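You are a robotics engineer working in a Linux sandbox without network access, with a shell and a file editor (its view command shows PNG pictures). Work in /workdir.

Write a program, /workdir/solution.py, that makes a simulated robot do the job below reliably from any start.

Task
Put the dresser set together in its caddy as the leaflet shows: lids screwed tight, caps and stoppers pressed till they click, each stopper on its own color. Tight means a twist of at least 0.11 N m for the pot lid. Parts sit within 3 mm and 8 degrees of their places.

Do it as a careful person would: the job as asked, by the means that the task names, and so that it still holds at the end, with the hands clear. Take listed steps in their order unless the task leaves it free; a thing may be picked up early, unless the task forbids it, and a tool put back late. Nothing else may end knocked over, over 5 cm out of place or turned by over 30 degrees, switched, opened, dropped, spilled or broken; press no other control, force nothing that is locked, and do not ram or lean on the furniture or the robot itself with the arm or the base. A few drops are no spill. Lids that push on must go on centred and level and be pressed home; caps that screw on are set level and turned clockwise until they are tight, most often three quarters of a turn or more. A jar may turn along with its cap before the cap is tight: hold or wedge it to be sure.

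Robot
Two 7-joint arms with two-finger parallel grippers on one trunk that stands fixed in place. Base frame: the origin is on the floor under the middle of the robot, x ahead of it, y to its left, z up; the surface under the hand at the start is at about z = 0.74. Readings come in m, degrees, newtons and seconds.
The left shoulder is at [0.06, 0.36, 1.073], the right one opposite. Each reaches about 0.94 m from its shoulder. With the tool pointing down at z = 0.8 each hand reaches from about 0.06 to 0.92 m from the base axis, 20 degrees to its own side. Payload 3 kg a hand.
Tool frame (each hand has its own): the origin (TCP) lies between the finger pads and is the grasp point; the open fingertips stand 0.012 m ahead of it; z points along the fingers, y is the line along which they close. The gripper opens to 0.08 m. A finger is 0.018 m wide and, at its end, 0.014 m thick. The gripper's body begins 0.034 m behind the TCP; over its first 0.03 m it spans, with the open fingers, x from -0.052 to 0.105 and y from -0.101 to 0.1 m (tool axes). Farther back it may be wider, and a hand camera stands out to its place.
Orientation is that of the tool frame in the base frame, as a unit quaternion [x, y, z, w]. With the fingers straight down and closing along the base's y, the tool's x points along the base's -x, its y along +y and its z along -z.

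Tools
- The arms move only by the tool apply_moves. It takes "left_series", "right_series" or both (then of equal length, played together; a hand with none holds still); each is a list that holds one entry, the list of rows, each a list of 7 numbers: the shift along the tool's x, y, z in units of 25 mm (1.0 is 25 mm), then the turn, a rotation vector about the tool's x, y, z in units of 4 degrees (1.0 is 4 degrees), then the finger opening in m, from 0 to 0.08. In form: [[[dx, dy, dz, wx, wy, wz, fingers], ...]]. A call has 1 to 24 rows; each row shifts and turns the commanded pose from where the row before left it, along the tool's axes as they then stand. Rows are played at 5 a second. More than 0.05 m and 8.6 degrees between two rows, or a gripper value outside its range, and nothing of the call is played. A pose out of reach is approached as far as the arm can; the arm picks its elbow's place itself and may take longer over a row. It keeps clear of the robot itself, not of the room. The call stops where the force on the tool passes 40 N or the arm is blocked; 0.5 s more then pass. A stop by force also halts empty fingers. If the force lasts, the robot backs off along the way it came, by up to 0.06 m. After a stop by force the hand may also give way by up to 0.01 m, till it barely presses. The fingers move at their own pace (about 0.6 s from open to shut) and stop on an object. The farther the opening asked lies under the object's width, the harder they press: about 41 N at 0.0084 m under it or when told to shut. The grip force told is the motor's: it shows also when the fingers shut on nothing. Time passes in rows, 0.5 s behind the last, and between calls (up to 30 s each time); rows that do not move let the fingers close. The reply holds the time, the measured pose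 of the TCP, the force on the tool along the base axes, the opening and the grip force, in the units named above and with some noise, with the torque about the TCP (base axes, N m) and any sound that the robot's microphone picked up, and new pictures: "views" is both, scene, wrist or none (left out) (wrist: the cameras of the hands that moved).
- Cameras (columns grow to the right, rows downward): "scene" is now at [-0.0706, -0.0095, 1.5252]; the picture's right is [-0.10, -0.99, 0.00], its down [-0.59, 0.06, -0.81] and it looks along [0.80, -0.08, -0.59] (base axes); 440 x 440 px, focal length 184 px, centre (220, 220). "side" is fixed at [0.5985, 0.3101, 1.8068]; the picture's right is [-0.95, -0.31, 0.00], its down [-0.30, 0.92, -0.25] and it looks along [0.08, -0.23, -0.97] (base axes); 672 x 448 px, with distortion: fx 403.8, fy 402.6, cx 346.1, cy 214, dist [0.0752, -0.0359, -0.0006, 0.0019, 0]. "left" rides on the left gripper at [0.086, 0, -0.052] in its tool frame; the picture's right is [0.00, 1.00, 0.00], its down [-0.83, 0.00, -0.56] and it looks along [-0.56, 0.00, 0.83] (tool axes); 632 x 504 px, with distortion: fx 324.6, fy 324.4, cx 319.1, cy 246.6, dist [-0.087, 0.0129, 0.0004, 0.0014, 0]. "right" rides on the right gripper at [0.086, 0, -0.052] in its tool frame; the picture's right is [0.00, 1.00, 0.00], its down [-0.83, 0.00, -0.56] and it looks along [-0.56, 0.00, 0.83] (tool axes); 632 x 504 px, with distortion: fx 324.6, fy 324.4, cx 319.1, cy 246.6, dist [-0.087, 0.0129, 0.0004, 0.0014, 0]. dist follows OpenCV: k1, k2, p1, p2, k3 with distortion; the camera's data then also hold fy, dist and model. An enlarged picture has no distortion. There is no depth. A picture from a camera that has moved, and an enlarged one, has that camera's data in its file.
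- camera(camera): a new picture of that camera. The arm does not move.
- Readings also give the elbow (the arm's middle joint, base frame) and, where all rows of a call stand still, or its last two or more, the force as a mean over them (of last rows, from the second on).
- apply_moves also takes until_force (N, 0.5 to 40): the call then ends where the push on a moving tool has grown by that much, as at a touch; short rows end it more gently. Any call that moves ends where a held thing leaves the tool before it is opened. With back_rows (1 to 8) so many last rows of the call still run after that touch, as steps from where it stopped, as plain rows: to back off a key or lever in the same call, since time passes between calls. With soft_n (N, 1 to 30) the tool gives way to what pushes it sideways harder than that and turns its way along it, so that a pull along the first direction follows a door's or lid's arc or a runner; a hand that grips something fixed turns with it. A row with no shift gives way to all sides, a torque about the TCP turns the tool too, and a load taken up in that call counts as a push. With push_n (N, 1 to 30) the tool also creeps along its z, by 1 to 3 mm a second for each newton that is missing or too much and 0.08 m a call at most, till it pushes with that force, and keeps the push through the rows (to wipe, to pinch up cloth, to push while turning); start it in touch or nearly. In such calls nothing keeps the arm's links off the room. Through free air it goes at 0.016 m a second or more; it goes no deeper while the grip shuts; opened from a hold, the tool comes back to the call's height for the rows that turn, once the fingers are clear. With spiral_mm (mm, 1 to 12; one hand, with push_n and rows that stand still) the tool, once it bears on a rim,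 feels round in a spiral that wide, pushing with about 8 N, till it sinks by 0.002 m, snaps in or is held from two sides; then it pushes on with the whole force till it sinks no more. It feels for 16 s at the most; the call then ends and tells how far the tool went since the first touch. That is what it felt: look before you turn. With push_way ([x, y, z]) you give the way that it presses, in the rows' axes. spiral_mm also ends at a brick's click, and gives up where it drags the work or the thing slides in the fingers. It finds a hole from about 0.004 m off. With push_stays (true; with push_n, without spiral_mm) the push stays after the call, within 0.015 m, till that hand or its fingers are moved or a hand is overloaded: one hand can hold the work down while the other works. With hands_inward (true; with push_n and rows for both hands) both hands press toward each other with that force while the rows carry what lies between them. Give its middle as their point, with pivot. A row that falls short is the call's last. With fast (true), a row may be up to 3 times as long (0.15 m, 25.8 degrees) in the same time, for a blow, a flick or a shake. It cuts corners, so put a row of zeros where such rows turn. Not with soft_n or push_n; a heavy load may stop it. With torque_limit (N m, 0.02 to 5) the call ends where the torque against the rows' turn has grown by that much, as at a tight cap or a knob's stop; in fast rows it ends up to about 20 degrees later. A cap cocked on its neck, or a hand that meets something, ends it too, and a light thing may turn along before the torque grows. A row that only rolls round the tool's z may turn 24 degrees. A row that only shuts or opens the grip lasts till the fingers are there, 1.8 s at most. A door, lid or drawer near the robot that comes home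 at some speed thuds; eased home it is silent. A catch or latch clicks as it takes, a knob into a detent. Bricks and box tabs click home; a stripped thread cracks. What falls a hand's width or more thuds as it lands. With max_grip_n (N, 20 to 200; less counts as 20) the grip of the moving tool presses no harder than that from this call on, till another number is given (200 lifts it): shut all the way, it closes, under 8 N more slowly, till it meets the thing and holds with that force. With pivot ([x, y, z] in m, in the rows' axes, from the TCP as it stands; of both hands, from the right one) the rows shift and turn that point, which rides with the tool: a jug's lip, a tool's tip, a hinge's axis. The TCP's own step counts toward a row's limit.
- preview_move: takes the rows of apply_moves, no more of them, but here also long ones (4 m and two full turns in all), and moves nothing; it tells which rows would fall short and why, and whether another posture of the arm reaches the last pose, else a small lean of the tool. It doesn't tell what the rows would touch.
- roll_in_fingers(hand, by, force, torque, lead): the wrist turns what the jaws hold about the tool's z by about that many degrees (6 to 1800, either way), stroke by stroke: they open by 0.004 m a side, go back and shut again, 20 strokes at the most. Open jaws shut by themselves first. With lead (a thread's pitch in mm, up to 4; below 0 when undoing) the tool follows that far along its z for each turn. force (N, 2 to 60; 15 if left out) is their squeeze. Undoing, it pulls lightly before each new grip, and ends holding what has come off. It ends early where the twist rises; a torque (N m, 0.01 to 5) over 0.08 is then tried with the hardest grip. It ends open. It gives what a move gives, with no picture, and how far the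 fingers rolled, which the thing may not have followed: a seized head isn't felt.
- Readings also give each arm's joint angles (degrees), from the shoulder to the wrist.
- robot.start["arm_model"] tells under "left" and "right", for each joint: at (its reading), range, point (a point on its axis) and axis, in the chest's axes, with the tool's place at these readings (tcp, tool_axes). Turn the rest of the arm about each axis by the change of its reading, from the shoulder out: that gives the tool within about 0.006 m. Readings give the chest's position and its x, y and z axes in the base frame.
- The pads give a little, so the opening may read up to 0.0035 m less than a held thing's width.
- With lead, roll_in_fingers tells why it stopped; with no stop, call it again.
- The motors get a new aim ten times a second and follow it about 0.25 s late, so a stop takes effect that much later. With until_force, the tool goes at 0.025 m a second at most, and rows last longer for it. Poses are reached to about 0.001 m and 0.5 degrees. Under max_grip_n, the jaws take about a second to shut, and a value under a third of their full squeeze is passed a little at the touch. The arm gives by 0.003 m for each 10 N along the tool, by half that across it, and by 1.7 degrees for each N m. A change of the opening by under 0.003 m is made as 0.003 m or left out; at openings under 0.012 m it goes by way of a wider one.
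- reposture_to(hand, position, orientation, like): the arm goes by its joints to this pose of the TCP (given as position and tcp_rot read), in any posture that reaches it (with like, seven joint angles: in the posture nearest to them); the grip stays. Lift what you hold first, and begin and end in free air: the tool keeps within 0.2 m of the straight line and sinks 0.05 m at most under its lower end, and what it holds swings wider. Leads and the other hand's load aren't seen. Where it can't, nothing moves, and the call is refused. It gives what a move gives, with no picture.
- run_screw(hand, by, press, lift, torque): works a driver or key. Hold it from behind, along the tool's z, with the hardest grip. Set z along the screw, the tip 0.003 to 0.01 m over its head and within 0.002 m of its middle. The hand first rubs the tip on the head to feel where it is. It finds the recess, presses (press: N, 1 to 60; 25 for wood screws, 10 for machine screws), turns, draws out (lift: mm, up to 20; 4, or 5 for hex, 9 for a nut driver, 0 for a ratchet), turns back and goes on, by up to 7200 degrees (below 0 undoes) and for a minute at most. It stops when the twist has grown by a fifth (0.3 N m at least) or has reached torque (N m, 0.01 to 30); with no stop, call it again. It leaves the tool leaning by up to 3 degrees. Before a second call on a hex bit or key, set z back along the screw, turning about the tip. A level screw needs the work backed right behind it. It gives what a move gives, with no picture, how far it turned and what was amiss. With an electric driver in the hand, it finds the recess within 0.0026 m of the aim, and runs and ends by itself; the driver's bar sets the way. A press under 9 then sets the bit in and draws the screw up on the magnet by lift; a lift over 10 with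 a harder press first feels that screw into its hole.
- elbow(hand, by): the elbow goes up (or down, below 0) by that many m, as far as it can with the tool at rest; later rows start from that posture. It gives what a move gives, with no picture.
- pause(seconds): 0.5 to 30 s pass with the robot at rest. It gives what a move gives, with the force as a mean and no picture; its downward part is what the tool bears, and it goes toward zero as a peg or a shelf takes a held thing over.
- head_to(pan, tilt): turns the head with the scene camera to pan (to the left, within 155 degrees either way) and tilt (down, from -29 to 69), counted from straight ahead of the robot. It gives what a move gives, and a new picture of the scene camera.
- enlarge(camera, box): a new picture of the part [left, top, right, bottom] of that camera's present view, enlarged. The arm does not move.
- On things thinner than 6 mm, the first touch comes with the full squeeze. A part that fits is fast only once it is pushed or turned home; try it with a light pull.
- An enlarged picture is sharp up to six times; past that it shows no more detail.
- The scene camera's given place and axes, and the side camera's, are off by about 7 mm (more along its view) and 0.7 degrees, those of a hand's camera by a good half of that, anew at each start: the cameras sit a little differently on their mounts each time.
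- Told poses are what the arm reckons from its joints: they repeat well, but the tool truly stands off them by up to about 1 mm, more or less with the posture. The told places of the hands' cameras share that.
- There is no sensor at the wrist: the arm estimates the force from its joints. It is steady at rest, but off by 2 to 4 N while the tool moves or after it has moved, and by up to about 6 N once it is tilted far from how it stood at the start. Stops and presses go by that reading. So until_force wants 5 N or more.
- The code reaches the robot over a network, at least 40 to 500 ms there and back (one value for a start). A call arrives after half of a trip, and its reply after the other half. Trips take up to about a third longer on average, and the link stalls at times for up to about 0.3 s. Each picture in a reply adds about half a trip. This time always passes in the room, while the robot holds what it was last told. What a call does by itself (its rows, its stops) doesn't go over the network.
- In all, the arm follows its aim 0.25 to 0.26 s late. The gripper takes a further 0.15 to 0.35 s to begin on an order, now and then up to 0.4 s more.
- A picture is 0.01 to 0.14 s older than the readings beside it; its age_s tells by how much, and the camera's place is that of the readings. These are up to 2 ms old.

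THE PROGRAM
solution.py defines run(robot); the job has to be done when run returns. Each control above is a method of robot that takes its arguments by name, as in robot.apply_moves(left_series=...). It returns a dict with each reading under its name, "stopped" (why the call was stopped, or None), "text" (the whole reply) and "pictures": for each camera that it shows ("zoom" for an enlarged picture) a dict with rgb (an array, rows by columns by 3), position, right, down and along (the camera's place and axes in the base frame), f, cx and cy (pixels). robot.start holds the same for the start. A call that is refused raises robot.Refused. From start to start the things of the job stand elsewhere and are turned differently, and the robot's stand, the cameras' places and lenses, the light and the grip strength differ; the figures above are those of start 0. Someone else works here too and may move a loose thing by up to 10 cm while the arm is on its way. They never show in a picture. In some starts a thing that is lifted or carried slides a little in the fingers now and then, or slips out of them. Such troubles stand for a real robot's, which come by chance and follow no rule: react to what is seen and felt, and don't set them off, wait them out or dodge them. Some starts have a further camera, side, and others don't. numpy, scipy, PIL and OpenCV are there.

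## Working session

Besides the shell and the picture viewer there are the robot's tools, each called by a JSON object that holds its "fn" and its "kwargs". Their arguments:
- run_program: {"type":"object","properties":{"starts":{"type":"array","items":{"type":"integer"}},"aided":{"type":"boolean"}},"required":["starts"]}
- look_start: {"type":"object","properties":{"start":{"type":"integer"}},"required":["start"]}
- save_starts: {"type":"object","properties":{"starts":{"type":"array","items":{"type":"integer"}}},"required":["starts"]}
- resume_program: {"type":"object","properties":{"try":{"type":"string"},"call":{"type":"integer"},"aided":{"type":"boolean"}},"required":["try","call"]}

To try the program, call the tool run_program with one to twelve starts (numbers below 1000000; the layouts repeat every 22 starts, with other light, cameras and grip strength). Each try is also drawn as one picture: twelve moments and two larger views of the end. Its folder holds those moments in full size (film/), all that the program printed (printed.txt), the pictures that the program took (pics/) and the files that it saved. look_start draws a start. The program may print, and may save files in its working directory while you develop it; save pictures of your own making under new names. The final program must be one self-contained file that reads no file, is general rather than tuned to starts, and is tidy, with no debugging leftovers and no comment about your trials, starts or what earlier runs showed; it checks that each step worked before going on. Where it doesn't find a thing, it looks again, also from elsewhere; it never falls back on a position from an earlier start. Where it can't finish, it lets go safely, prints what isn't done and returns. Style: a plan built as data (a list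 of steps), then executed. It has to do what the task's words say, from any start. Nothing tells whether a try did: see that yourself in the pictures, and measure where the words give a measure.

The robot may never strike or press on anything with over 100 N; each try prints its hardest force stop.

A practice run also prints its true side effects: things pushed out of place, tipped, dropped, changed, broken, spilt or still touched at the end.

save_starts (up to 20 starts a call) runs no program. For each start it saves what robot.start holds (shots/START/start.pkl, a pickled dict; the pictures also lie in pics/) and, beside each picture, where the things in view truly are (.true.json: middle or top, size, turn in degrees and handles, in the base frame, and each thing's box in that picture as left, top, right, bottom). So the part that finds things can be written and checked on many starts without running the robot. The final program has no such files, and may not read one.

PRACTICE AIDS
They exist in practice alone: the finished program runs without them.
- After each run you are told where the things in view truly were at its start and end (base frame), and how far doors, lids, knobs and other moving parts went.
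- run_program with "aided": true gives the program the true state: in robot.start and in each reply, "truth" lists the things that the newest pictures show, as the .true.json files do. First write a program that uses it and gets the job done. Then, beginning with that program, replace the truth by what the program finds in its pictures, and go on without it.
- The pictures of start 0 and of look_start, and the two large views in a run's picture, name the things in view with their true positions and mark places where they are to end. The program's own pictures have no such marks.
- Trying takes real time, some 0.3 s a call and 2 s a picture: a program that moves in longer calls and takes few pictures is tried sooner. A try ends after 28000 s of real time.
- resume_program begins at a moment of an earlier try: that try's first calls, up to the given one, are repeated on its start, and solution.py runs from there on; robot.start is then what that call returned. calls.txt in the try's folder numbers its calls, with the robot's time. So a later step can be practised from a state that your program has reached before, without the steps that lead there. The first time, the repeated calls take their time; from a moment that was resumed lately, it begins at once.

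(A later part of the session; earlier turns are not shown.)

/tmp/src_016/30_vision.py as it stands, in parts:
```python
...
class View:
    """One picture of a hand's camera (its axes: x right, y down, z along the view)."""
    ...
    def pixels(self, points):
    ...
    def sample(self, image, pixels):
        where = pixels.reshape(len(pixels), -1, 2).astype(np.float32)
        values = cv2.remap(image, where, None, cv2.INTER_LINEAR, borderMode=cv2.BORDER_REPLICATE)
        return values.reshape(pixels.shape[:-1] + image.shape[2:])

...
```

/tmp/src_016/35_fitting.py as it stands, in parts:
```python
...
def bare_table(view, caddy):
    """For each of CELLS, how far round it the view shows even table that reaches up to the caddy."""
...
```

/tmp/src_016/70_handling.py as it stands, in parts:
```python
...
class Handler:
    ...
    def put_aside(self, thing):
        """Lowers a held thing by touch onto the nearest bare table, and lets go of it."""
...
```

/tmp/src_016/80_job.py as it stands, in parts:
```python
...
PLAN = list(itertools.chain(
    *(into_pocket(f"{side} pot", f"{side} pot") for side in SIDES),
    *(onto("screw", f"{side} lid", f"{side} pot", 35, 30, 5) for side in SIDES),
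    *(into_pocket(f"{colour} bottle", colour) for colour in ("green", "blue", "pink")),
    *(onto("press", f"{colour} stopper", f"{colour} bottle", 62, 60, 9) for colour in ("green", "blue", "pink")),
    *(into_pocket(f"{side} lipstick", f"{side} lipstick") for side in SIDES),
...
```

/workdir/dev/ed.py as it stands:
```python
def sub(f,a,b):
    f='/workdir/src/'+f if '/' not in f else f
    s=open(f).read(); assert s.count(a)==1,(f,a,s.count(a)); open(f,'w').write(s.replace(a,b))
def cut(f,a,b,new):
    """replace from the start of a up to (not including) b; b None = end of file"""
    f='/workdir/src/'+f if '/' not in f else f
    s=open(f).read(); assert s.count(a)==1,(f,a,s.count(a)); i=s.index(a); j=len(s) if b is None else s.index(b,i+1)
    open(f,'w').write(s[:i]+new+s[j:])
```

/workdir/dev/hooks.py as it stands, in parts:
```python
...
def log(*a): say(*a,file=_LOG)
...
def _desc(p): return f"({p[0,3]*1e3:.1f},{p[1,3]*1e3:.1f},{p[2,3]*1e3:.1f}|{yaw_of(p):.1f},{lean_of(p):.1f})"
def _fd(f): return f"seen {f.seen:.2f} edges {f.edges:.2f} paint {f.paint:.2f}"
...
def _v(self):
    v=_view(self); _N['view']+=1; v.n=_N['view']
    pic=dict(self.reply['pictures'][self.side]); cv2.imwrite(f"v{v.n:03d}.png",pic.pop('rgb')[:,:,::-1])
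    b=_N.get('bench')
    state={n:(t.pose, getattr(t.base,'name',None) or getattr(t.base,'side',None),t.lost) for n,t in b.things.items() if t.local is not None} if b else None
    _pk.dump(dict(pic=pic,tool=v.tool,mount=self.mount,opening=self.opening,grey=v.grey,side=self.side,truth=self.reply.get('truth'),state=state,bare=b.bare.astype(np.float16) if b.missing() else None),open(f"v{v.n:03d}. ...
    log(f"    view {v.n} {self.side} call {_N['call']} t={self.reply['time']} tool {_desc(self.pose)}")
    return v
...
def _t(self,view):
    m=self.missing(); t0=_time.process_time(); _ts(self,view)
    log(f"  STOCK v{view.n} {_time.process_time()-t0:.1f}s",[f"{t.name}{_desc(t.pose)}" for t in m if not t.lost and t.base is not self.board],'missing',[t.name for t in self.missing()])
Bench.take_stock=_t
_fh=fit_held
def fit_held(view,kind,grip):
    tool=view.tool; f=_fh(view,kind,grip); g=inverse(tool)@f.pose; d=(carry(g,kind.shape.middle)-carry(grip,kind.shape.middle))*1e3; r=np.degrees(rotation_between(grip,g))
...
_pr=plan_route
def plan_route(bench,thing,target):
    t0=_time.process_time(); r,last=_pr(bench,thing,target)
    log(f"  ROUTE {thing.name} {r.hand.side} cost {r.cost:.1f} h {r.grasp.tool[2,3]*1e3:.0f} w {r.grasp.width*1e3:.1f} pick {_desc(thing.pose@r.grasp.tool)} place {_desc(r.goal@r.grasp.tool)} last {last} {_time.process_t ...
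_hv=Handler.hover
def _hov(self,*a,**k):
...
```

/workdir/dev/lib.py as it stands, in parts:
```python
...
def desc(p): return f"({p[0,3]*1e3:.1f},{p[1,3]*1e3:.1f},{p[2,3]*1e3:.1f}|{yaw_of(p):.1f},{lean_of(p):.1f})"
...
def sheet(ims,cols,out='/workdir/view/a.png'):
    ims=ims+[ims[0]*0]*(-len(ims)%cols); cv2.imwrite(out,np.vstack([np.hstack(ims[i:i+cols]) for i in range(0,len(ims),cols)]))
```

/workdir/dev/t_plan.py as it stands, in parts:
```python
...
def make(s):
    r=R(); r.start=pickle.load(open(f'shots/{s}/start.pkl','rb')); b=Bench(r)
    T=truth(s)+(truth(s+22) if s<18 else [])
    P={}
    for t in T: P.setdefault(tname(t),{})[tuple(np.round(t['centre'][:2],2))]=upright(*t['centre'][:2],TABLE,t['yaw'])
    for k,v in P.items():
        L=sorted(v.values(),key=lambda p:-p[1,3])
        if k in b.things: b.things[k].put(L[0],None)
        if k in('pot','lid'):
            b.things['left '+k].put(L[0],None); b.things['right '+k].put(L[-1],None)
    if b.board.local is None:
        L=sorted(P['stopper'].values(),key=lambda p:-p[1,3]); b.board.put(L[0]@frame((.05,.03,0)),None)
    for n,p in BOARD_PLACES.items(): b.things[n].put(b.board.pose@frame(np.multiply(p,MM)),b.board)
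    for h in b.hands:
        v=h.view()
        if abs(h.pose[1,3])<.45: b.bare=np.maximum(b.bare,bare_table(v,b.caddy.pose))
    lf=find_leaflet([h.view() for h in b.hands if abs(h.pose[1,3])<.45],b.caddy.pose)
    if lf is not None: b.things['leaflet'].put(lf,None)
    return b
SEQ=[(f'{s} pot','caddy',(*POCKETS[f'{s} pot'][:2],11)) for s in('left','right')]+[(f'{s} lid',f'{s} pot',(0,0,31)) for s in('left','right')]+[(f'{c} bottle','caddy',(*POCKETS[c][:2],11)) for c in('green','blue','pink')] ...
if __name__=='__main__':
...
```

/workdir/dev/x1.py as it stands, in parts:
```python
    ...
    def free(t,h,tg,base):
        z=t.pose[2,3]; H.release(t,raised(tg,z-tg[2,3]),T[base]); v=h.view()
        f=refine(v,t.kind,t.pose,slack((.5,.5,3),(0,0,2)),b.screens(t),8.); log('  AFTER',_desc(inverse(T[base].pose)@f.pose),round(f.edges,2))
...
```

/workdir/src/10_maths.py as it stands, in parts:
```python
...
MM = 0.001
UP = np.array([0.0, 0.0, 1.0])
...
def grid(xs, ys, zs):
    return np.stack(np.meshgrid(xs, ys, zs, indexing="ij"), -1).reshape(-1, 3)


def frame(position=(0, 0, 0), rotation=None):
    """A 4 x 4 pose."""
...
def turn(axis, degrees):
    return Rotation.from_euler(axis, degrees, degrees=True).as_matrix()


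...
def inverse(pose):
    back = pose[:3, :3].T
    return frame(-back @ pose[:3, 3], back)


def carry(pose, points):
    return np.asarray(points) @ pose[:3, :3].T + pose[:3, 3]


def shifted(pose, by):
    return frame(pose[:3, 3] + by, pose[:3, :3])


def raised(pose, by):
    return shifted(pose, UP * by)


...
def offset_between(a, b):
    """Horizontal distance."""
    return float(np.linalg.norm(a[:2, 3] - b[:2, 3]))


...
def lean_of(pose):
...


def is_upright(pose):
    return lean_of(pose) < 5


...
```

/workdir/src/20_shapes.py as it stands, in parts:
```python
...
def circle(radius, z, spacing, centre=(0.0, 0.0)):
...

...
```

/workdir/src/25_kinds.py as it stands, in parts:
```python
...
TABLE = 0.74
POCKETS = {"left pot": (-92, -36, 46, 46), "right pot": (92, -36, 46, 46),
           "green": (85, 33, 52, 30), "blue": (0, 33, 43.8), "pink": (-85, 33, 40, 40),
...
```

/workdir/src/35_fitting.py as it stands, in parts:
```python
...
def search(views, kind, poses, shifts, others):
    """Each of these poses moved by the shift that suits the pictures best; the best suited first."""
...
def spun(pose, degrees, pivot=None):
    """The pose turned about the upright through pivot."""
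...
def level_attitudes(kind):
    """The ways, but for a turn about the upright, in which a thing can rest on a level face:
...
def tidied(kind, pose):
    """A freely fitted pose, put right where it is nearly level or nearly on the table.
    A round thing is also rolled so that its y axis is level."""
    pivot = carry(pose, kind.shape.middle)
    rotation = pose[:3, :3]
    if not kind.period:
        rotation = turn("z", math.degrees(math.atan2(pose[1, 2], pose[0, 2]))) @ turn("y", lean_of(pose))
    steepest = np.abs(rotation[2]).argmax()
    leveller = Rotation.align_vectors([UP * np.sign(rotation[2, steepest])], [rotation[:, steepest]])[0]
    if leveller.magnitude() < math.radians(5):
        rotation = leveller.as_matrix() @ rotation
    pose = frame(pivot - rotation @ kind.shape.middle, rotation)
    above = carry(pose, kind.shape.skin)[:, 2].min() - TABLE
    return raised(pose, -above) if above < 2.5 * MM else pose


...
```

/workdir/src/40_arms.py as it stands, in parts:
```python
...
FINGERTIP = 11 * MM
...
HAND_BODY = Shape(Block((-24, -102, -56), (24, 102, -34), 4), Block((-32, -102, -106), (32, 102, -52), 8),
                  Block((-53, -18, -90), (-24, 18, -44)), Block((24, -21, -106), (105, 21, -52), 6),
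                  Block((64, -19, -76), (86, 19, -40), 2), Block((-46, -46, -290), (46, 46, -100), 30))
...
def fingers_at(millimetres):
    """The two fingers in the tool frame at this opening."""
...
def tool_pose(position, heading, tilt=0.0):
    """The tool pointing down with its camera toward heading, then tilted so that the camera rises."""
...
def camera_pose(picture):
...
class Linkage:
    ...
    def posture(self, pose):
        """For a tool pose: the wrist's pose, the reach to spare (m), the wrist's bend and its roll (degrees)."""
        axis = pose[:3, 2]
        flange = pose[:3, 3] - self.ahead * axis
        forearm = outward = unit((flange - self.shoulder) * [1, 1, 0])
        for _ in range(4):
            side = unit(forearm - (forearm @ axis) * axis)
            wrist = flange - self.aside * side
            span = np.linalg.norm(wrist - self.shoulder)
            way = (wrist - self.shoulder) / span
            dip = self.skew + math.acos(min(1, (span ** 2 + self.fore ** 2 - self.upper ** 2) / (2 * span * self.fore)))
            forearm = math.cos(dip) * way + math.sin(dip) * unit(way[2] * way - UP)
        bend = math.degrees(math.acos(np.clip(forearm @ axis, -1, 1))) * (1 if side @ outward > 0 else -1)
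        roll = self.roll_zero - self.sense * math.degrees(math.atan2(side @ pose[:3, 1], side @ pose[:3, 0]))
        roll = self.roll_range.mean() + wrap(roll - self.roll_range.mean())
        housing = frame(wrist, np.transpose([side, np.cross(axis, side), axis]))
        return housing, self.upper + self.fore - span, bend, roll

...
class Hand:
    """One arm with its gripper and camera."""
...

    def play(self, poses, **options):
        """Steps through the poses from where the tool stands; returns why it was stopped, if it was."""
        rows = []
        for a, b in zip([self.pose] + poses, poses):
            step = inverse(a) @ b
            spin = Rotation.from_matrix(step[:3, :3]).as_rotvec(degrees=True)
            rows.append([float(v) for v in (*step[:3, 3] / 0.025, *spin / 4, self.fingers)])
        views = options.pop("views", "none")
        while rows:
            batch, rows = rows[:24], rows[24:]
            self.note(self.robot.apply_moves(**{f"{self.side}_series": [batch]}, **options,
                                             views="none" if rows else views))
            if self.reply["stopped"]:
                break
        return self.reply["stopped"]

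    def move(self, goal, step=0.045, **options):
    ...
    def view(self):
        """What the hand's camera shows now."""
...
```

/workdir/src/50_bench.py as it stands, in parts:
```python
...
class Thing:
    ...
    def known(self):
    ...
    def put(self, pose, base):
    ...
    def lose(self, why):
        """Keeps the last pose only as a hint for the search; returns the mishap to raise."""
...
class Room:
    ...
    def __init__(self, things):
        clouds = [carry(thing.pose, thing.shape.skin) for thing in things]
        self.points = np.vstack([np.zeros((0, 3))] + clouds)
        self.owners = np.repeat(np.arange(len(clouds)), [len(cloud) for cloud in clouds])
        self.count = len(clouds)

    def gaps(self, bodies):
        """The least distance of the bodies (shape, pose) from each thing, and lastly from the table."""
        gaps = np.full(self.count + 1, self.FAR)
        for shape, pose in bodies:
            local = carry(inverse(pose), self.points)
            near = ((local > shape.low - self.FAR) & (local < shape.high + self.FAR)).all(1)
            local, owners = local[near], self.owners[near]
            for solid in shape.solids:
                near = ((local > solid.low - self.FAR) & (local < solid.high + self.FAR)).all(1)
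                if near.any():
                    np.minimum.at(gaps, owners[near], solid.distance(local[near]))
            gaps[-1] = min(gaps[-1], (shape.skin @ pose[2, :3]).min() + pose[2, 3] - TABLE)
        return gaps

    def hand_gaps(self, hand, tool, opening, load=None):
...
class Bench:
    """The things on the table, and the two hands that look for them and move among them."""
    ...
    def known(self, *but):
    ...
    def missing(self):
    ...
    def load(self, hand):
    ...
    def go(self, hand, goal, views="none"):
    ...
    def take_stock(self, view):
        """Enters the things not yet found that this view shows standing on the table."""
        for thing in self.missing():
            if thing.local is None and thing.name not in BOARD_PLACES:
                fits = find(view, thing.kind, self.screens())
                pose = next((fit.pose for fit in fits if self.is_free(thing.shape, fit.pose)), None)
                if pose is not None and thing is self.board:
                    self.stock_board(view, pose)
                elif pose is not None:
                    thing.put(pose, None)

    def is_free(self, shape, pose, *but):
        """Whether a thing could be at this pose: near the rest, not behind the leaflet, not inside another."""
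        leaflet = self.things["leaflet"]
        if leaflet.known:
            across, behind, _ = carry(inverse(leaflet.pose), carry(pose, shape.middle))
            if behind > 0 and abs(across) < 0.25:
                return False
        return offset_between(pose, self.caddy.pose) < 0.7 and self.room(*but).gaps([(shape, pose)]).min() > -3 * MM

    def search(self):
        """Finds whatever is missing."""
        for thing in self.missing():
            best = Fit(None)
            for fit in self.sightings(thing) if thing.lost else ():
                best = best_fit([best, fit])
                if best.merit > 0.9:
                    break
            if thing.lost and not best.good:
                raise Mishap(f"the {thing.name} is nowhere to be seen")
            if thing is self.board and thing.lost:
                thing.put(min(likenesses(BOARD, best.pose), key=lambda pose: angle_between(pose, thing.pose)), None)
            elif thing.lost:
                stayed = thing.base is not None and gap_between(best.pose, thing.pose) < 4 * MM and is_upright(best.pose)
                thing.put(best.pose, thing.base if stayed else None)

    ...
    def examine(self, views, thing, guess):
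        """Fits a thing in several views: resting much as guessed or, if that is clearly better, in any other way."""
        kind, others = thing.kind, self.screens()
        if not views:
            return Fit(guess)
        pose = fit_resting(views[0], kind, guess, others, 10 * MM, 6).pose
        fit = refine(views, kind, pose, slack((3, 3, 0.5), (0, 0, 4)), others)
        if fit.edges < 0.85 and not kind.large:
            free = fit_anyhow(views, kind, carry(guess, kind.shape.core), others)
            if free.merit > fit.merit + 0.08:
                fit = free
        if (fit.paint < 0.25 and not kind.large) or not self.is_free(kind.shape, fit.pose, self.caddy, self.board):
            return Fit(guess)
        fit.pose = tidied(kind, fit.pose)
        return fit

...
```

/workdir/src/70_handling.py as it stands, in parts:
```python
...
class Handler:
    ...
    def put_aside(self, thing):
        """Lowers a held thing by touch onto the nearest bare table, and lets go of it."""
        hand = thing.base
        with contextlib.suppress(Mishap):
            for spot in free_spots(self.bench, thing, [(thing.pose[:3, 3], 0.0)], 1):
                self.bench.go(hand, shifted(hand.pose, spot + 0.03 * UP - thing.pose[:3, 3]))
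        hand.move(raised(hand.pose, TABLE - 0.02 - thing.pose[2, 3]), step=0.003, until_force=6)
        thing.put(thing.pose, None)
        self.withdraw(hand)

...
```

```bash
cd /workdir && cat > src/60_grasps.py <<'EOF'
# ----------------------------------------------------------- choosing grasps

SPARE_OPENING = 8 * MM
RELAY_COST = 4.0
COST = operator.attrgetter("cost")


@dataclass(frozen=True)
class Grasp:
    """tool: the tool's pose in the thing's frame; width: the thing's width between the pads."""
    tool: np.ndarray
    width: float
    cost: float


@dataclass(frozen=True)
class Route:
    """One hand takes a thing with a grasp and brings it to the pose `goal`."""
    cost: float = np.inf
    hand: Hand = None
    grasp: Grasp = None
    goal: np.ndarray = None


def standing_holds(kind):
    """(height, tilt, how far short of the axis, cost): from above, or slanted and short for a far reach."""
    leans = [(tilt, 0) for tilt in (0, 14, -14, 26)] + list(itertools.product((35, 40, 44), (0, 5, 10, 15, 20)))
    for (rank, height), (tilt, short) in itertools.product(enumerate(kind.grips), leans):
        on_body = height * MM < kind.shape.solids[0].high[2] + 3 * MM
        yield height, tilt, short, (abs(tilt) / 16) ** 1.3 + 0.5 * short + (short / 10) ** 4 + (0.7 * rank if on_body else 3)


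def fallen_holds(kind):
    """The same for a thing that doesn't stand: from all round, so that the hand can turn it by a right angle."""
    body, core = kind.shape.solids[0], kind.shape.core[2] / MM
    heights = np.arange(body.high[2] / MM + 2, body.low[2] / MM - 3, -5)
    for height, quarter, skew, short in itertools.product(heights, range(-180, 180, 90), (0, 38, 45, 52), (0, 3, 6, 9)):
        tilt = quarter + skew
        yield height, tilt, short * np.sign(tilt), 8 + round(abs(height - core) / 8 + short / 3) + bool(skew)


@functools.cache
def grasps(kind, standing=True):
    """All ways of taking a thing across its axis."""
    skin, found = np.vstack([solid.skin(2 * MM) for solid in kind.shape.solids]), []
    for height, tilt, short, cost in standing_holds(kind) if standing else fallen_holds(kind):
        boxy = kind.period and height * MM < kind.shape.solids[0].high[2] + 3 * MM
        step, period = (90, kind.period) if boxy else (15, kind.period or 15)
        for heading in range(0, period, step):
            tool = tool_pose(turn("z", heading) @ (-short, 0, height) * MM, heading, tilt)
            points = carry(inverse(tool), skin)
            x, y, z = np.abs(points[:, 0]), 2 * np.abs(points[:, 1]), points[:, 2]
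            width = y[(x < 9 * MM) & (z < 11 * MM)].max(initial=0)
            on_pads = y[(x < 7 * MM) & (np.abs(z - MM) < 8 * MM)].max(initial=0)
            widest = y[np.abs(skin[:, 2] - height * MM) < 9 * MM].max()
            if on_pads > 0.88 * max(widest, width) and HAND_BODY.distance(points).min() > 2 * MM:
                found += [Grasp(frame(rotation=turn("z", a)) @ tool, width, cost) for a in range(0, 360, period)]
    return found


def fingertips_on(kind):
    """All ways of putting the shut fingers' tips on a thing's top."""
    return [Grasp(tool_pose(UP * kind.shape.height, heading, tilt) @ frame((0, 0, -FINGERTIP)), 0.0, abs(tilt))
            for heading in range(0, 360, 15) for tilt in (0, 7, -7, 14)]


def likenesses(kind, pose, free=False):
    """The pose in all the turns about its axis that look the same, or in any turn if that is free."""
    return [pose @ frame(rotation=turn("z", a)) for a in range(0, 360, 15 if free or not kind.period else kind.period)]


def from_above(tools):
    """Whether the tool comes from above with its closing line about level."""
    return (tools[..., 2, 2] < -0.55) & (np.abs(tools[..., 2, 1]) < 0.24)


def best_route(room, hands, options, start, goals):
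    """The handiest way to take a thing at the pose `start` and hold it at one of the poses `goals`."""
    goals = np.array(goals)

    def routes(tier):
        for grasp, hand in itertools.product((each for each in tier if from_above(start @ each.tool)), hands):
            strain, roll = room.recall(Hand.effort, hand, start @ grasp.tool)
            for goal in goals[from_above(goals @ grasp.tool)] if strain < np.inf else ():
                end_strain, end_roll = room.recall(Hand.effort, hand, goal @ grasp.tool)
                turning = (abs(roll - hand.roll) + abs(end_roll - roll)) / 250
                yield Route(grasp.cost + strain + end_strain + turning, hand, grasp, goal)

    best = Route()
    for least, tier in itertools.groupby(sorted(options, key=COST), COST):
        if least >= best.cost:
            break
        for route in sorted(routes(tier), key=COST):
            if route.cost >= best.cost:
                break
            cost, opening = route.cost, round(route.grasp.width + SPARE_OPENING, 3)
            for pose in (start, route.goal):
                cost += room.recall(room.crowding, route.hand, pose @ route.grasp.tool, opening) if cost < best.cost else 0
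            if cost < best.cost:
                best = Route(cost, route.hand, route.grasp, route.goal)
    return best


def free_spots(bench, thing, reaches, count):
    """Places on the table for the thing, among where things have stood: roomy, and near enough
    to each of reaches: (point, distance)."""
    radius = np.linalg.norm(thing.shape.high[:2]) if is_upright(thing.pose) else thing.shape.size / 2
    points = grid(*map(np.arange, bench.table.min_bound, bench.table.max_bound, [8 * MM] * 2), [TABLE])
    inset = -(points[:, :2] @ bench.table.equations[:, :2].T + bench.table.equations[:, 2]).max(1)
    points, cost = points[inset > 0.012], np.maximum(radius - inset[inset > 0.012], 0) / 0.01
    for other in bench.known(thing):
        gap = other.shape.distance(carry(inverse(other.pose), points + 0.012 * UP)) - radius
        cost += np.where(gap < 0.012, np.inf, (np.maximum(0.045 - gap, 0) / 0.015) ** 2)
    for point, distance in reaches:
        cost += np.maximum(np.linalg.norm((points - point)[:, :2], axis=1) - distance, 0) / 0.04
    spots = []
    while len(spots) < count and cost.min(initial=np.inf) < np.inf:
        spots.append(points[cost.argmin()])
        cost[np.linalg.norm(points - spots[-1], axis=1) < 0.05] = np.inf
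    return spots


def laid_out(kind, spot):
    """For each way that a thing may lie at the spot, or be upside down there, its like poses."""
    for attitude in level_attitudes(kind)[1:]:
        for yaw in range(0, 360 if abs(attitude[2, 2]) < 0.5 else 1, 30):
            rotation = turn("z", yaw) @ attitude
            pose = frame(spot - rotation @ kind.shape.middle, rotation)
            yield likenesses(kind, raised(pose, TABLE - carry(pose, kind.shape.skin)[:, 2].min()), abs(attitude[2, 2]) > 0.5)


def plan_route(bench, thing, target):
    """The next leg of the thing's way to the target, and whether it is the last. Where no hand reaches both
    ends well, the thing is stood on the table first; where no hand can stand it up, it is laid so that one can."""
    kind, room, standing = thing.kind, bench.room(thing), is_upright(thing.pose)
    if thing.base in bench.hands:
        hands, holds = [thing.base], [Grasp(inverse(thing.local), thing.base.opening, 0.0 if standing else 8.0)]
    else:
        hands, holds = bench.hands, grasps(kind, standing)

    def two_legs(middles, ends):
        first = best_route(room, hands, holds, thing.pose, middles)
        if first.hand is None:
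            return first
        second = best_route(room, bench.hands, grasps(kind, is_upright(first.goal)), first.goal, ends)
        return Route(first.cost + min(second.cost, 100) + RELAY_COST + lean_of(first.goal) / 9,
                     first.hand, first.grasp, first.goal)

    goals = likenesses(kind, target)
    best = direct = best_route(room, hands, holds, thing.pose, goals)
    if direct.cost > RELAY_COST + 2:
        nearest = [min(bench.hands, key=lambda hand: offset_between(frame(hand.linkage.shoulder), pose))
                   for pose in (thing.pose, target)]
        reaches = [(hand.linkage.shoulder, 0.72) for hand in nearest] + [(thing.pose[:3, 3], 0.1)]
        spots = free_spots(bench, thing, reaches, 5 if standing else 10)
        stands = [likenesses(kind, frame(spot), True) for spot in spots]
        best = min((two_legs(stand, goals) for stand in stands), key=COST, default=Route())
        if best.cost > 50 and not standing:
            laid = (two_legs(poses, stand) for spot, stand in zip(spots, stands) for poses in laid_out(kind, spot))
            best = min([best, *laid], key=COST)
        # A makeshift grasp is good enough only for bringing a thing to where it can be taken better.
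        if direct.hand and direct.cost + max(0, direct.grasp.cost - 5) <= best.cost:
            best = direct
    return best, best is direct
EOF
cat > /tmp/e2.py <<'EOF'
exec(open('/workdir/dev/ed.py').read())
B='50_bench.py'
sub(B,'''        self.count = len(clouds)
''','''        self.count, self.memory = len(clouds), {}

    def recall(self, judge, hand, tool, *more):
        """Judges each tool pose only once."""
        key = judge.__name__, hand, (np.round(tool, 4) + 0.0).tobytes(), more
        if key not in self.memory:
            self.memory[key] = judge(hand, tool, *more)
        return self.memory[key]
''')
sub('40_arms.py','''    def play(self, poses, **options):''','''    def effort(self, pose):
        """How awkward a pose is for the arm, and its last joint's angle there."""
        return self.linkage.strain(pose), self.linkage.posture(pose)[3]

    def play(self, poses, **options):''')
cut(B,"                pose = next((fit.pose for fit in fits if self.is_free(","                if pose is not None and thing is self.board:",
'''                pose = next((fit.pose for fit in fits if self.in_bounds(thing.shape, fit.pose)
                             and self.room().gaps([(thing.shape, fit.pose)]).min() > -2 * MM), None)
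''')
cut(B,"    def is_free(self","    def search(self):",'''    def in_bounds(self, shape, pose):
        """Whether a thing could be at this pose: near the rest, not behind the leaflet, not under the table."""
        leaflet = self.things["leaflet"]
        if leaflet.known:
            across, behind, _ = carry(inverse(leaflet.pose), carry(pose, shape.middle))
            if behind > 0 and abs(across) < 0.25:
                return False
        return offset_between(pose, self.caddy.pose) < 0.7 and lowest(shape, pose) > TABLE - 4 * MM

''')
sub(B,"if (fit.paint < 0.25 and not kind.large) or not self.is_free(kind.shape, fit.pose, self.caddy, self.board):",
 "if fit.seen < 0.3 or (fit.paint < 0.25 and not kind.large) or not self.in_bounds(kind.shape, fit.pose):")
sub('35_fitting.py',"    above = carry(pose, kind.shape.skin)[:, 2].min() - TABLE\n","    above = lowest(kind.shape, pose) - TABLE\n")
sub('60_grasps.py',"raised(pose, TABLE - carry(pose, kind.shape.skin)[:, 2].min())","raised(pose, TABLE - lowest(kind.shape, pose))")
open('/workdir/src/20_shapes.py','a').write('''

def lowest(shape, pose):
    return (shape.skin @ pose[2, :3]).min() + pose[2, 3]
''')
sub(B,"gaps[-1] = min(gaps[-1], (shape.skin @ pose[2, :3]).min() + pose[2, 3] - TABLE)","gaps[-1] = min(gaps[-1], lowest(shape, pose) - TABLE)")
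H='70_handling.py'
sub(H,'''        for _ in range(4):
            route, last = plan_route(self.bench, thing, base.pose @ place)
''','''        for _ in range(6):
            route, last = plan_route(self.bench, thing, base.pose @ place)
            if route.hand is None:
                if thing.base in self.bench.hands:
                    self.put_aside(thing)
                raise thing.lose("is out of the hands' reach")
''')
sub(H,'''                self.bench.go(hand, shifted(hand.pose, spot + 0.03 * UP - thing.pose[:3, 3]))
        hand.move(raised(hand.pose, TABLE - 0.02 - thing.pose[2, 3]), step=0.003, until_force=6)
''','''                foot = np.r_[carry(thing.pose, thing.shape.middle)[:2], lowest(thing.shape, thing.pose)]
                self.bench.go(hand, shifted(hand.pose, spot + 0.03 * UP - foot))
        hand.move(raised(hand.pose, TABLE - 0.02 - lowest(thing.shape, thing.pose)), step=0.003, until_force=6)
''')
sub('/workdir/dev/hooks.py',",bare=b.bare.astype(np.float16) if b.missing() else None","")
sub('/workdir/dev/hooks.py','''    t0=_time.process_time(); r,last=_pr(bench,thing,target)
''','''    t0=_time.process_time(); r,last=_pr(bench,thing,target)
    if r.hand is None: log(f"  ROUTE {thing.name} none {_time.process_time()-t0:.1f}s"); return r,last
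''')
sub('/workdir/dev/hooks.py',"place {_desc(r.goal@r.grasp.tool)} last","place {_desc(r.goal@r.grasp.tool)} goal {_desc(r.goal)} last")
sub('/workdir/dev/hooks.py','''    log(f"  STOCK v''','''    if any(t.local is None for t in m) or len(m)>len(self.missing()): log(f"  STOCK v''')
sub('/workdir/dev/hooks.py',"_fh=fit_held\n",'''_ex=Bench.examine
def _e(self,views,thing,guess):
    t0=_time.process_time(); f=_ex(self,views,thing,guess)
    log(f"  EXAMINE {thing.name} v{[v.n for v in views]} lead {_desc(guess)} -> {_desc(f.pose)} {_fd(f)} {_time.process_time()-t0:.1f}s"); return f
Bench.examine=_e
_fh=fit_held
''')
EOF
python /tmp/e2.py && python dev/build.py dev/hooks.py && cat dev/tab.py | head -20
```

```text
1811 lines
import json,pickle,sys,glob,os
def truth(s):
    out={}
    for c in ['scene','right','left','side']:
        f=f'shots/{s}/pics/000_{c}.true.json'
        if not os.path.exists(f): continue
        for t in json.load(open(f))['things']:
            out[(t['name'],tuple(t['centre']))]=t
    return list(out.values())
if __name__=='__main__':
  for s in map(int,sys.argv[1:]):
    st=pickle.load(open(f'shots/{s}/start.pkl','rb'))
    print('start',s,list(st['pictures']),st['left_position'],st['right_position'],st['chest position'],st['head pan, tilt'], 'f',st['pictures']['left']['f'],st['pictures']['right']['f'],st['pictures']['left']['rgb'].shape)
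    for t in sorted(truth(s),key=lambda t:t['name']):
        print('   ',t['name'],t['centre'],t['size'],t['yaw'],t['foot_top_z'])
```

```bash
cd /workdir && python - <<'EOF'
s=open('dev/t_plan.py').read()
s=s.replace('''    for h in b.hands:
        v=h.view()
        if abs(h.pose[1,3])<.45: b.bare=np.maximum(b.bare,bare_table(v,b.caddy.pose))
''','')
s=s.replace('''b.things['leaflet'].put(lf,None)
''','''b.things['leaflet'].put(lf,None)
    points=np.vstack([carry(t.pose,t.shape.skin) for t in b.known()]); b.table=ConvexHull(points[points[:,2]<TABLE+.03,:2])
''')
i=s.index('SEQ=')
s=s[:i]+'''SEQ=[(st.part,st.base,np.array(st.place)) for st in PLAN if st.action=='set']
def legs(b,t,tg):
    txt=''
    for leg in range(6):
        r,last=plan_route(b,t,tg)
        if r.hand is None: return txt+' FAIL',None
        tl=[180-lean_of(p@r.grasp.tool) for p in (t.pose,r.goal)]; sp=min(r.hand.linkage.posture(p@r.grasp.tool)[1] for p in(t.pose,r.goal))
        gp=min(b.room(t).hand_gaps(r.hand,p@r.grasp.tool,r.grasp.width+SPARE_OPENING).min() for p in(t.pose,r.goal))
        txt+=f" {r.hand.side[0].upper()}{tl[0]:.0f}"+(f">{tl[1]:.0f}" if abs(tl[0]-tl[1])>1 or lean_of(t.pose)>5 else '')+f"{'n' if r.grasp.tool[2,3]>.06 else ''}={r.cost:.0f}"+(f"s{sp*1e3:.0f}" if sp<.015 else '')+(f"g{gp*1e3:.0f}" if gp<.003 else '')+('' if is_upright(r.goal) else f'[{lean_of(r.goal):.0f}]')
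        t.put(r.goal,None); r.hand.roll=r.hand.linkage.posture(r.goal@r.grasp.tool)[3]
        if last: return txt,r.goal
    return txt+' LOOP',None
if __name__=='__main__':
  rng=np.random.default_rng(int(sys.argv[1])); FALL=float(os.environ.get('FALL',0))
  for s in map(int,sys.argv[1:]):
    b=make(s); t0=time.time(); out=[]
    for n,base,pl in SEQ:
        t=b.things[n]
        if t.local is None: out.append(n+' unknown'); continue
        tg=b.things[base].pose@frame(pl*MM); fell=rng.random()<FALL; t1=time.time()
        if fell:
            for k in range(200):
                p=t.pose[:3,3]+rng.random()*(tg[:3,3]-t.pose[:3,3])+rng.normal(0,.03,3); p[2]=TABLE
                L=list(laid_out(t.kind,p)); P=L[0 if rng.random()<.1 else rng.integers(1,len(L))][0]; P=spun(P,rng.random()*30,p)
                under=[u for u in (b.caddy,b.board) if u.shape.solids[0].distance(carry(inverse(u.pose),p+.01*UP))<-.005]
                if under: P=raised(P,under[0].shape.solids[0].high[2]+.0005)
                if b.room(t).gaps([(t.shape,P)])[:-1].min()>0 : break
            t.put(P,None)
        txt,goal=legs(b,t,tg)
        t.put(goal if goal is not None else tg,b.things[base])
        if fell: print(s,n,desc(P),under[0].name if under else '',txt,f'{time.time()-t1:.0f}s',flush=True)
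        out.append(n[0]+n.split()[1][:3]+txt)
    if not FALL: print(s,f'{time.time()-t0:.0f}s','|'.join(out),flush=True)
'''
open('dev/t_plan.py','w').write(s)
EOF
(timeout 560 python dev/t_plan.py 0 2 4 6 8 10 12 14 16 18 20 > /tmp/p0.txt 2>&1 &) ; timeout 560 python dev/t_plan.py 1 3 5 7 9 11 13 15 17 19 21 > /tmp/p1.txt 2>&1; sleep 5; cat /tmp/p0.txt /tmp/p1.txt | cut -c1-330
```

```text
0 14s lpot L0=5g2|rpot L0=5g2|llid R26=7|rlid R14=3|gbot L14=2|bbot L35n=12s10|pbot L14=2|gsto R0=1|bsto R14=2|psto R0=6 L14=1|llip R0=8s12|rlip R0=7|lcap R14=3|rcap R0=2
2 6s lpot L0=5g2|rpot L0=9s12g2|llid R14=4|rlid R0=2|gbot L26=5|bbot L26=4|pbot L14=3|gsto R0=2|bsto R14=3|psto R26=4|llip R0=4|rlip R0=7|lcap R0=1|rcap R0=2
4 11s lpot L0=6g2|rpot L0=5g2|llid R26=7|rlid R0=2|gbot L35n=10|bbot L35n=10|pbot L14=2|gsto R0=2|bsto R0=2|psto R26=4|llip R0=4|rlip R0=7|lcap R0=1|rcap R0=2
6 6s lpot L0=5g2|rpot R0=5g2|llid R14=4|rlid R0=2|gbot L14n=10 R14=1|bbot L14=1|pbot L0=0|gsto R14=2|bsto R14=3|psto R14=2|llip R0=4|rlip R0=7|lcap R0=1|rcap R0=2
8 9s lpot L0=6g2|rpot R0=5g2|llid R14=6|rlid R14=3|gbot L0=5 R14=1|bbot L14=3|pbot L26n=6|gsto R14=3|bsto R26=4|psto R0=7 L14=1|llip R0=7s14|rlip R0=7|lcap R0=3|rcap R0=2
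10 6s lpot L0=6g2|rpot L0=5g2|llid R14=5|rlid R14=4|gbot L0=4 R0=0|bbot L14=2|pbot L14=2|gsto R0=1|bsto R14=3|psto R0=6 L14=1|llip R0=5|rlip R0=7|lcap R0=1|rcap R0=2
12 11s lpot L0=6g2|rpot L0=9 R0=5g2|llid R26=7|rlid R0=2|gbot L40n=23s5 R14=1|bbot L40=13s6|pbot L14=1|gsto R14=2|bsto R14=3|psto R26=4|llip R0=4|rlip R0=7|lcap R0=1|rcap R0=2
14 9s lpot L0=5g2|rpot R0=5g2|llid R14=5|rlid R35=11|gbot L14=2|bbot L14=1|pbot L14=2|gsto R0=2|bsto R14=3|psto R26=5|llip R0=4|rlip R0=7|lcap R0=1|rcap R0=2
16 9s lpot L0=5g2|rpot R0=6g2|llid R14=5|rlid R14=3|gbot L26n=7|bbot L35n=10|pbot L0=1|gsto R14=2|bsto R14=4|psto R0=5 L0=0|llip R0=6|rlip R0=6|lcap R0=2|rcap R0=2
18 6s lpot L0=5g2|rpot R40=9g2|llid R14=4|rlid R0=2|gbot L0=8 R14n=4|bbot L26=3|pbot L14=2|gsto R0=1|bsto R14=3|psto R14=2|llip R0=4|rlip R0=6|lcap R0=1|rcap R0=2
20 6s lpot L0=5g2|rpot R0=5g2|llid R14=6|rlid R14=4|gbot L0=5 R14=1|bbot L14=3|pbot L0=0|gsto R14=2|bsto R14=3|psto R26=4|llip R0=4|rlip R0=7|lcap R0=1|rcap R0=2
1 13s lpot L14=7g1|rpot R14=7g1|llid R14=5|rlid R0=2|gbot L0=6 R14=2|bbot L0=9 R26=5|pbot L26=4|gsto R14=3|bsto R26=4|psto R0=8 L26=3|llip R14=8g2|rlip R0=7|lcap R14=3|rcap R0=2
3 14s lpot L0=5g2|rpot R0=5g2|llid R40=23s5g1|rlid R14=3|gbot L0=7 R14=2|bbot L35=7|pbot L26=3|gsto R14=3|bsto R26=4|psto R0=7 L26=2|llip R14=8g2|rlip R0=7|lcap R14=3|rcap R0=2
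5 8s lpot L0=6g2|rpot L40=8g2|llid R14=4|rlid R14=3|gbot L0=6 R14=2|bbot L26=4|pbot L0=0|gsto R14=3|bsto L26=4|psto R0=6 L0=0|llip R0=6|rlip R0=7|lcap R0=2|rcap R0=2
7 10s lpot L0=5g2|rpot R14=9g1|llid R35=17s7|rlid R0=2|gbot L0=5 R14=1|bbot L14=1|pbot L0=0|gsto R14=2|bsto R14=3|psto R14=2|llip R0=4|rlip R0=7|lcap R0=1|rcap R0=2
9 6s lpot L0=5g2|rpot R40=9g2|llid R0=2|rlid R0=2|gbot L35n=15 R14=2|bbot L26=3|pbot L14=2|gsto R14=3|bsto R14=3|psto R26=4|llip R0=4|rlip R0=6|lcap R0=1|rcap R0=2
11 7s lpot L0=5g2|rpot R40=9g2|llid R0=2|rlid R0=2|gbot L26=9 R14=1|bbot L26=3|pbot L14=1|gsto R14=2|bsto R14=3|psto R26=4|llip R0=4|rlip R0=7|lcap R0=1|rcap R0=2
13 12s lpot L0=6g2|rpot R0=5g2|llid R26=6|rlid R0=3|gbot L14=7 R14=1|bbot L26=7s14|pbot L26=3|gsto R0=2|bsto R14=4|psto R35=7|llip R0=5|rlip R0=7|lcap R0=1|rcap R0=2
15 12s lpot L0=5g2|rpot L0=6g2|llid R26=9|rlid R0=2|gbot L40n=21s3 R0=1|bbot L14=2|pbot L14=2|gsto R0=1|bsto R14=4|psto R0=6 L14=1|llip R14=7g2|rlip R0=6|lcap R14=3|rcap R0=2
17 8s lpot L0=5g2|rpot L14=9g1|llid R14=4|rlid R0=2|gbot L0=4 R0=0|bbot L35n=10|pbot L26=4|gsto R0=2|bsto R14=3|psto R26=5|llip R0=5|rlip R0=7|lcap R0=1|rcap R0=2
19 8s lpot L0=5g2|rpot L0=19 L44=15s11g1|llid R0=2|rlid R0=1|gbot L26=14 L0=7 R14=2|bbot L26=2|pbot L14=3|gsto R14=3|bsto R14=3|psto R14=2|llip R0=5|rlip R0=6|lcap R0=1|rcap R0=2
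21 10s lpot L0=5g2|rpot L14=9g1|llid R14=4|rlid R35=11|gbot L26n=7|bbot L14=1|pbot L14=2|gsto R0=1|bsto R14=2|psto R26=4|llip R0=4|rlip R0=7|lcap R0=1|rcap R0=2
```

```bash
cd /workdir && cat > dev/t_hull.py <<'EOF'
exec(open('/workdir/dev/t_plan.py').read().split("if __name__")[0])
ims=[]
def px(p): return np.round(np.stack([(0.62-p[...,1])*360,(1.15-p[...,0])*360],-1)).astype(int)
for s in map(int,sys.argv[1:]):
    b=make(s); im=np.zeros((270,450,3),np.uint8)
    v=[h.view() for h in b.hands]
    P=grid(1.15-np.arange(270)/360,0.62-np.arange(450)/360,[TABLE]).reshape(270,450,3)
    st=pickle.load(open(f'shots/{s}/start.pkl','rb'))['pictures']['scene']
    sv=View(st,np.eye(4),camera_pose(st),fingers_at(80),np.ones(3)); im=np.ascontiguousarray(sv.sample(sv.rgb,sv.pixels(P))[...,::-1])
    for t in b.known():
        q=carry(t.pose,t.shape.skin); q=q[q[:,2]<.78]
        for a in px(q): cv2.circle(im,tuple(map(int,a)),0,(0,140,255))
    cv2.polylines(im,[px(b.table.points[b.table.vertices]).astype(np.int32)],True,(0,255,0))
    t=b.things['right pot']
    for k,p in enumerate(free_spots(b,t,[(h.linkage.shoulder,.72) for h in b.hands],8)): cv2.putText(im,str(k),tuple(map(int,px(p)+(-4,4))),0,.4,(0,0,255))
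    cv2.putText(im,str(s),(3,14),0,.5,(0,255,0)); ims.append(im)
sheet(ims,3)
EOF
python dev/t_hull.py 19 3 12 0 1 7 15 9 13; grep ROUTE runs/012_start3/log.txt runs/016_start19/log.txt | cut -c1-170 | head -26
```

```text
runs/012_start3/log.txt:  ROUTE left pot left cost 4.9 h 28 w 44.0 pick (633.0,160.4,768.0|175.6,180.0) place (763.0,58.9,776.0|-174.9,180.0) last True 0.1s
runs/012_start3/log.txt:  ROUTE right pot left cost 0.4 h 28 w 44.0 pick (668.3,299.5,768.0|170.6,180.0) place (636.0,72.0,768.0|150.0,180.0) last False 0.7s
runs/012_start3/log.txt:  ROUTE right pot right cost 4.7 h 28 w 44.0 pick (636.0,72.0,768.0|-120.0,180.0) place (779.6,-124.3,776.1|-174.9,180.0) last True 0.1s
runs/012_start3/log.txt:  ROUTE left lid right cost 3.1 h 18 w 42.9 pick (838.0,-273.8,758.0|150.0,166.0) place (763.9,58.9,801.3|-160.1,166.0) last True 0.6s
runs/012_start3/log.txt:  ROUTE right lid right cost 14.9 h 18 w 42.9 pick (917.3,-237.0,758.0|15.0,145.0) place (779.5,-124.3,801.1|-39.8,145.0) last True 4.8s
runs/012_start3/log.txt:  ROUTE right lid right cost 3.9 h 18 w 42.9 pick (845.2,-199.4,758.0|-120.0,166.0) place (779.5,-124.3,801.1|-114.8,166.0) last True 0.5s
runs/012_start3/log.txt:  ROUTE green bottle left cost 0.2 h 45 w 50.0 pick (744.3,226.5,785.0|174.2,180.0) place (636.0,76.0,785.0|165.0,180.0) last False 2.7s
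runs/012_start3/log.txt:  ROUTE green bottle right cost 2.8 h 45 w 50.0 pick (636.0,76.0,785.0|165.0,166.0) place (847.3,-111.1,793.2|-175.1,166.0) last True 0.2s
runs/012_start3/log.txt:  ROUTE blue bottle left cost 6.9 h 44 w 41.8 pick (762.6,418.7,784.0|75.0,145.0) place (840.2,-26.6,792.3|-10.3,145.0) last True 4.1s
runs/012_start3/log.txt:  ROUTE pink bottle left cost 2.7 h 45 w 38.0 pick (836.6,256.3,785.0|32.4,154.0) place (832.5,58.1,792.9|5.0,154.0) last True 0.5s
runs/012_start3/log.txt:  ROUTE green stopper right cost 3.1 h 30 w 21.6 pick (658.3,-315.6,775.0|-127.6,166.0) place (847.0,-111.0,839.9|4.9,166.0) last True 0.6s
runs/012_start3/log.txt:  ROUTE blue stopper right cost 4.4 h 30 w 21.6 pick (664.9,-265.8,775.5|-67.6,154.0) place (840.0,-26.9,840.1|4.8,154.0) last True 0.7s
runs/012_start3/log.txt:  ROUTE pink stopper right cost 1.5 h 30 w 21.5 pick (651.2,-364.6,775.4|-7.6,180.0) place (620.0,-168.0,770.0|15.0,180.0) last False 4.5s
runs/012_start3/log.txt:  ROUTE pink stopper left cost 2.1 h 27 w 21.6 pick (620.0,-168.0,767.0|105.0,166.0) place (832.6,57.8,836.8|154.8,166.0) last True 0.4s
runs/012_start3/log.txt:  ROUTE left lipstick right cost 7.7 h 29 w 18.9 pick (726.6,-258.1,773.3|127.4,166.0) place (769.0,-10.7,777.0|-175.0,166.0) last True 4.5s
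runs/012_start3/log.txt:  ROUTE right lipstick right cost 7.0 h 29 w 18.9 pick (720.7,-300.9,773.8|127.5,180.0) place (773.3,-53.7,777.7|154.8,180.0) last True 5.3s
runs/012_start3/log.txt:  ROUTE left cap right cost 3.0 h 29 w 20.9 pick (715.2,-344.2,773.8|-97.5,166.0) place (769.6,-10.0,807.9|-25.1,166.0) last True 0.4s
runs/012_start3/log.txt:  ROUTE right cap right cost 1.4 h 29 w 20.9 pick (709.7,-387.7,774.0|-97.6,180.0) place (773.3,-54.1,808.1|-100.0,180.0) last True 0.2s
runs/016_start19/log.txt:  ROUTE left pot left cost 4.8 h 28 w 44.0 pick (799.2,177.1,768.0|146.9,180.0) place (699.0,34.6,776.0|112.6,180.0) last True 0.2s
runs/016_start19/log.txt:  ROUTE right pot left cost 0.8 h 28 w 44.0 pick (753.2,301.1,768.0|141.1,180.0) place (584.0,140.0,768.0|120.0,180.0) last False 0.6s
runs/016_start19/log.txt:  ROUTE right pot right cost 4.8 h 28 w 44.0 pick (584.0,140.0,768.0|-150.0,180.0) place (770.0,-135.3,775.9|-157.6,180.0) last True 0.1s
runs/016_start19/log.txt:  ROUTE left lid right cost 1.5 h 16 w 42.9 pick (818.0,-246.9,756.5|180.0,180.0) place (699.1,34.3,799.5|-157.1,180.0) last True 1.4s
runs/016_start19/log.txt:  ROUTE right lid right cost 1.5 h 18 w 42.9 pick (812.3,-375.9,758.0|-165.0,180.0) place (771.8,-134.5,801.3|-142.1,180.0) last True 0.4s
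runs/016_start19/log.txt:  ROUTE green bottle left cost 2.8 h 45 w 50.0 pick (876.6,189.8,785.0|14.5,154.0) place (660.0,144.0,785.0|60.0,154.0) last False 1.4s
runs/016_start19/log.txt:  ROUTE green bottle right cost 1.0 h 45 w 50.0 pick (660.0,144.0,785.0|-120.0,166.0) place (831.2,-101.8,793.0|-157.1,166.0) last True 0.0s
runs/016_start19/log.txt:  ROUTE blue bottle left cost 2.5 h 44 w 41.8 pick (874.6,420.6,784.0|45.0,154.0) place (798.5,-24.2,791.9|7.9,154.0) last True 1.3s
```

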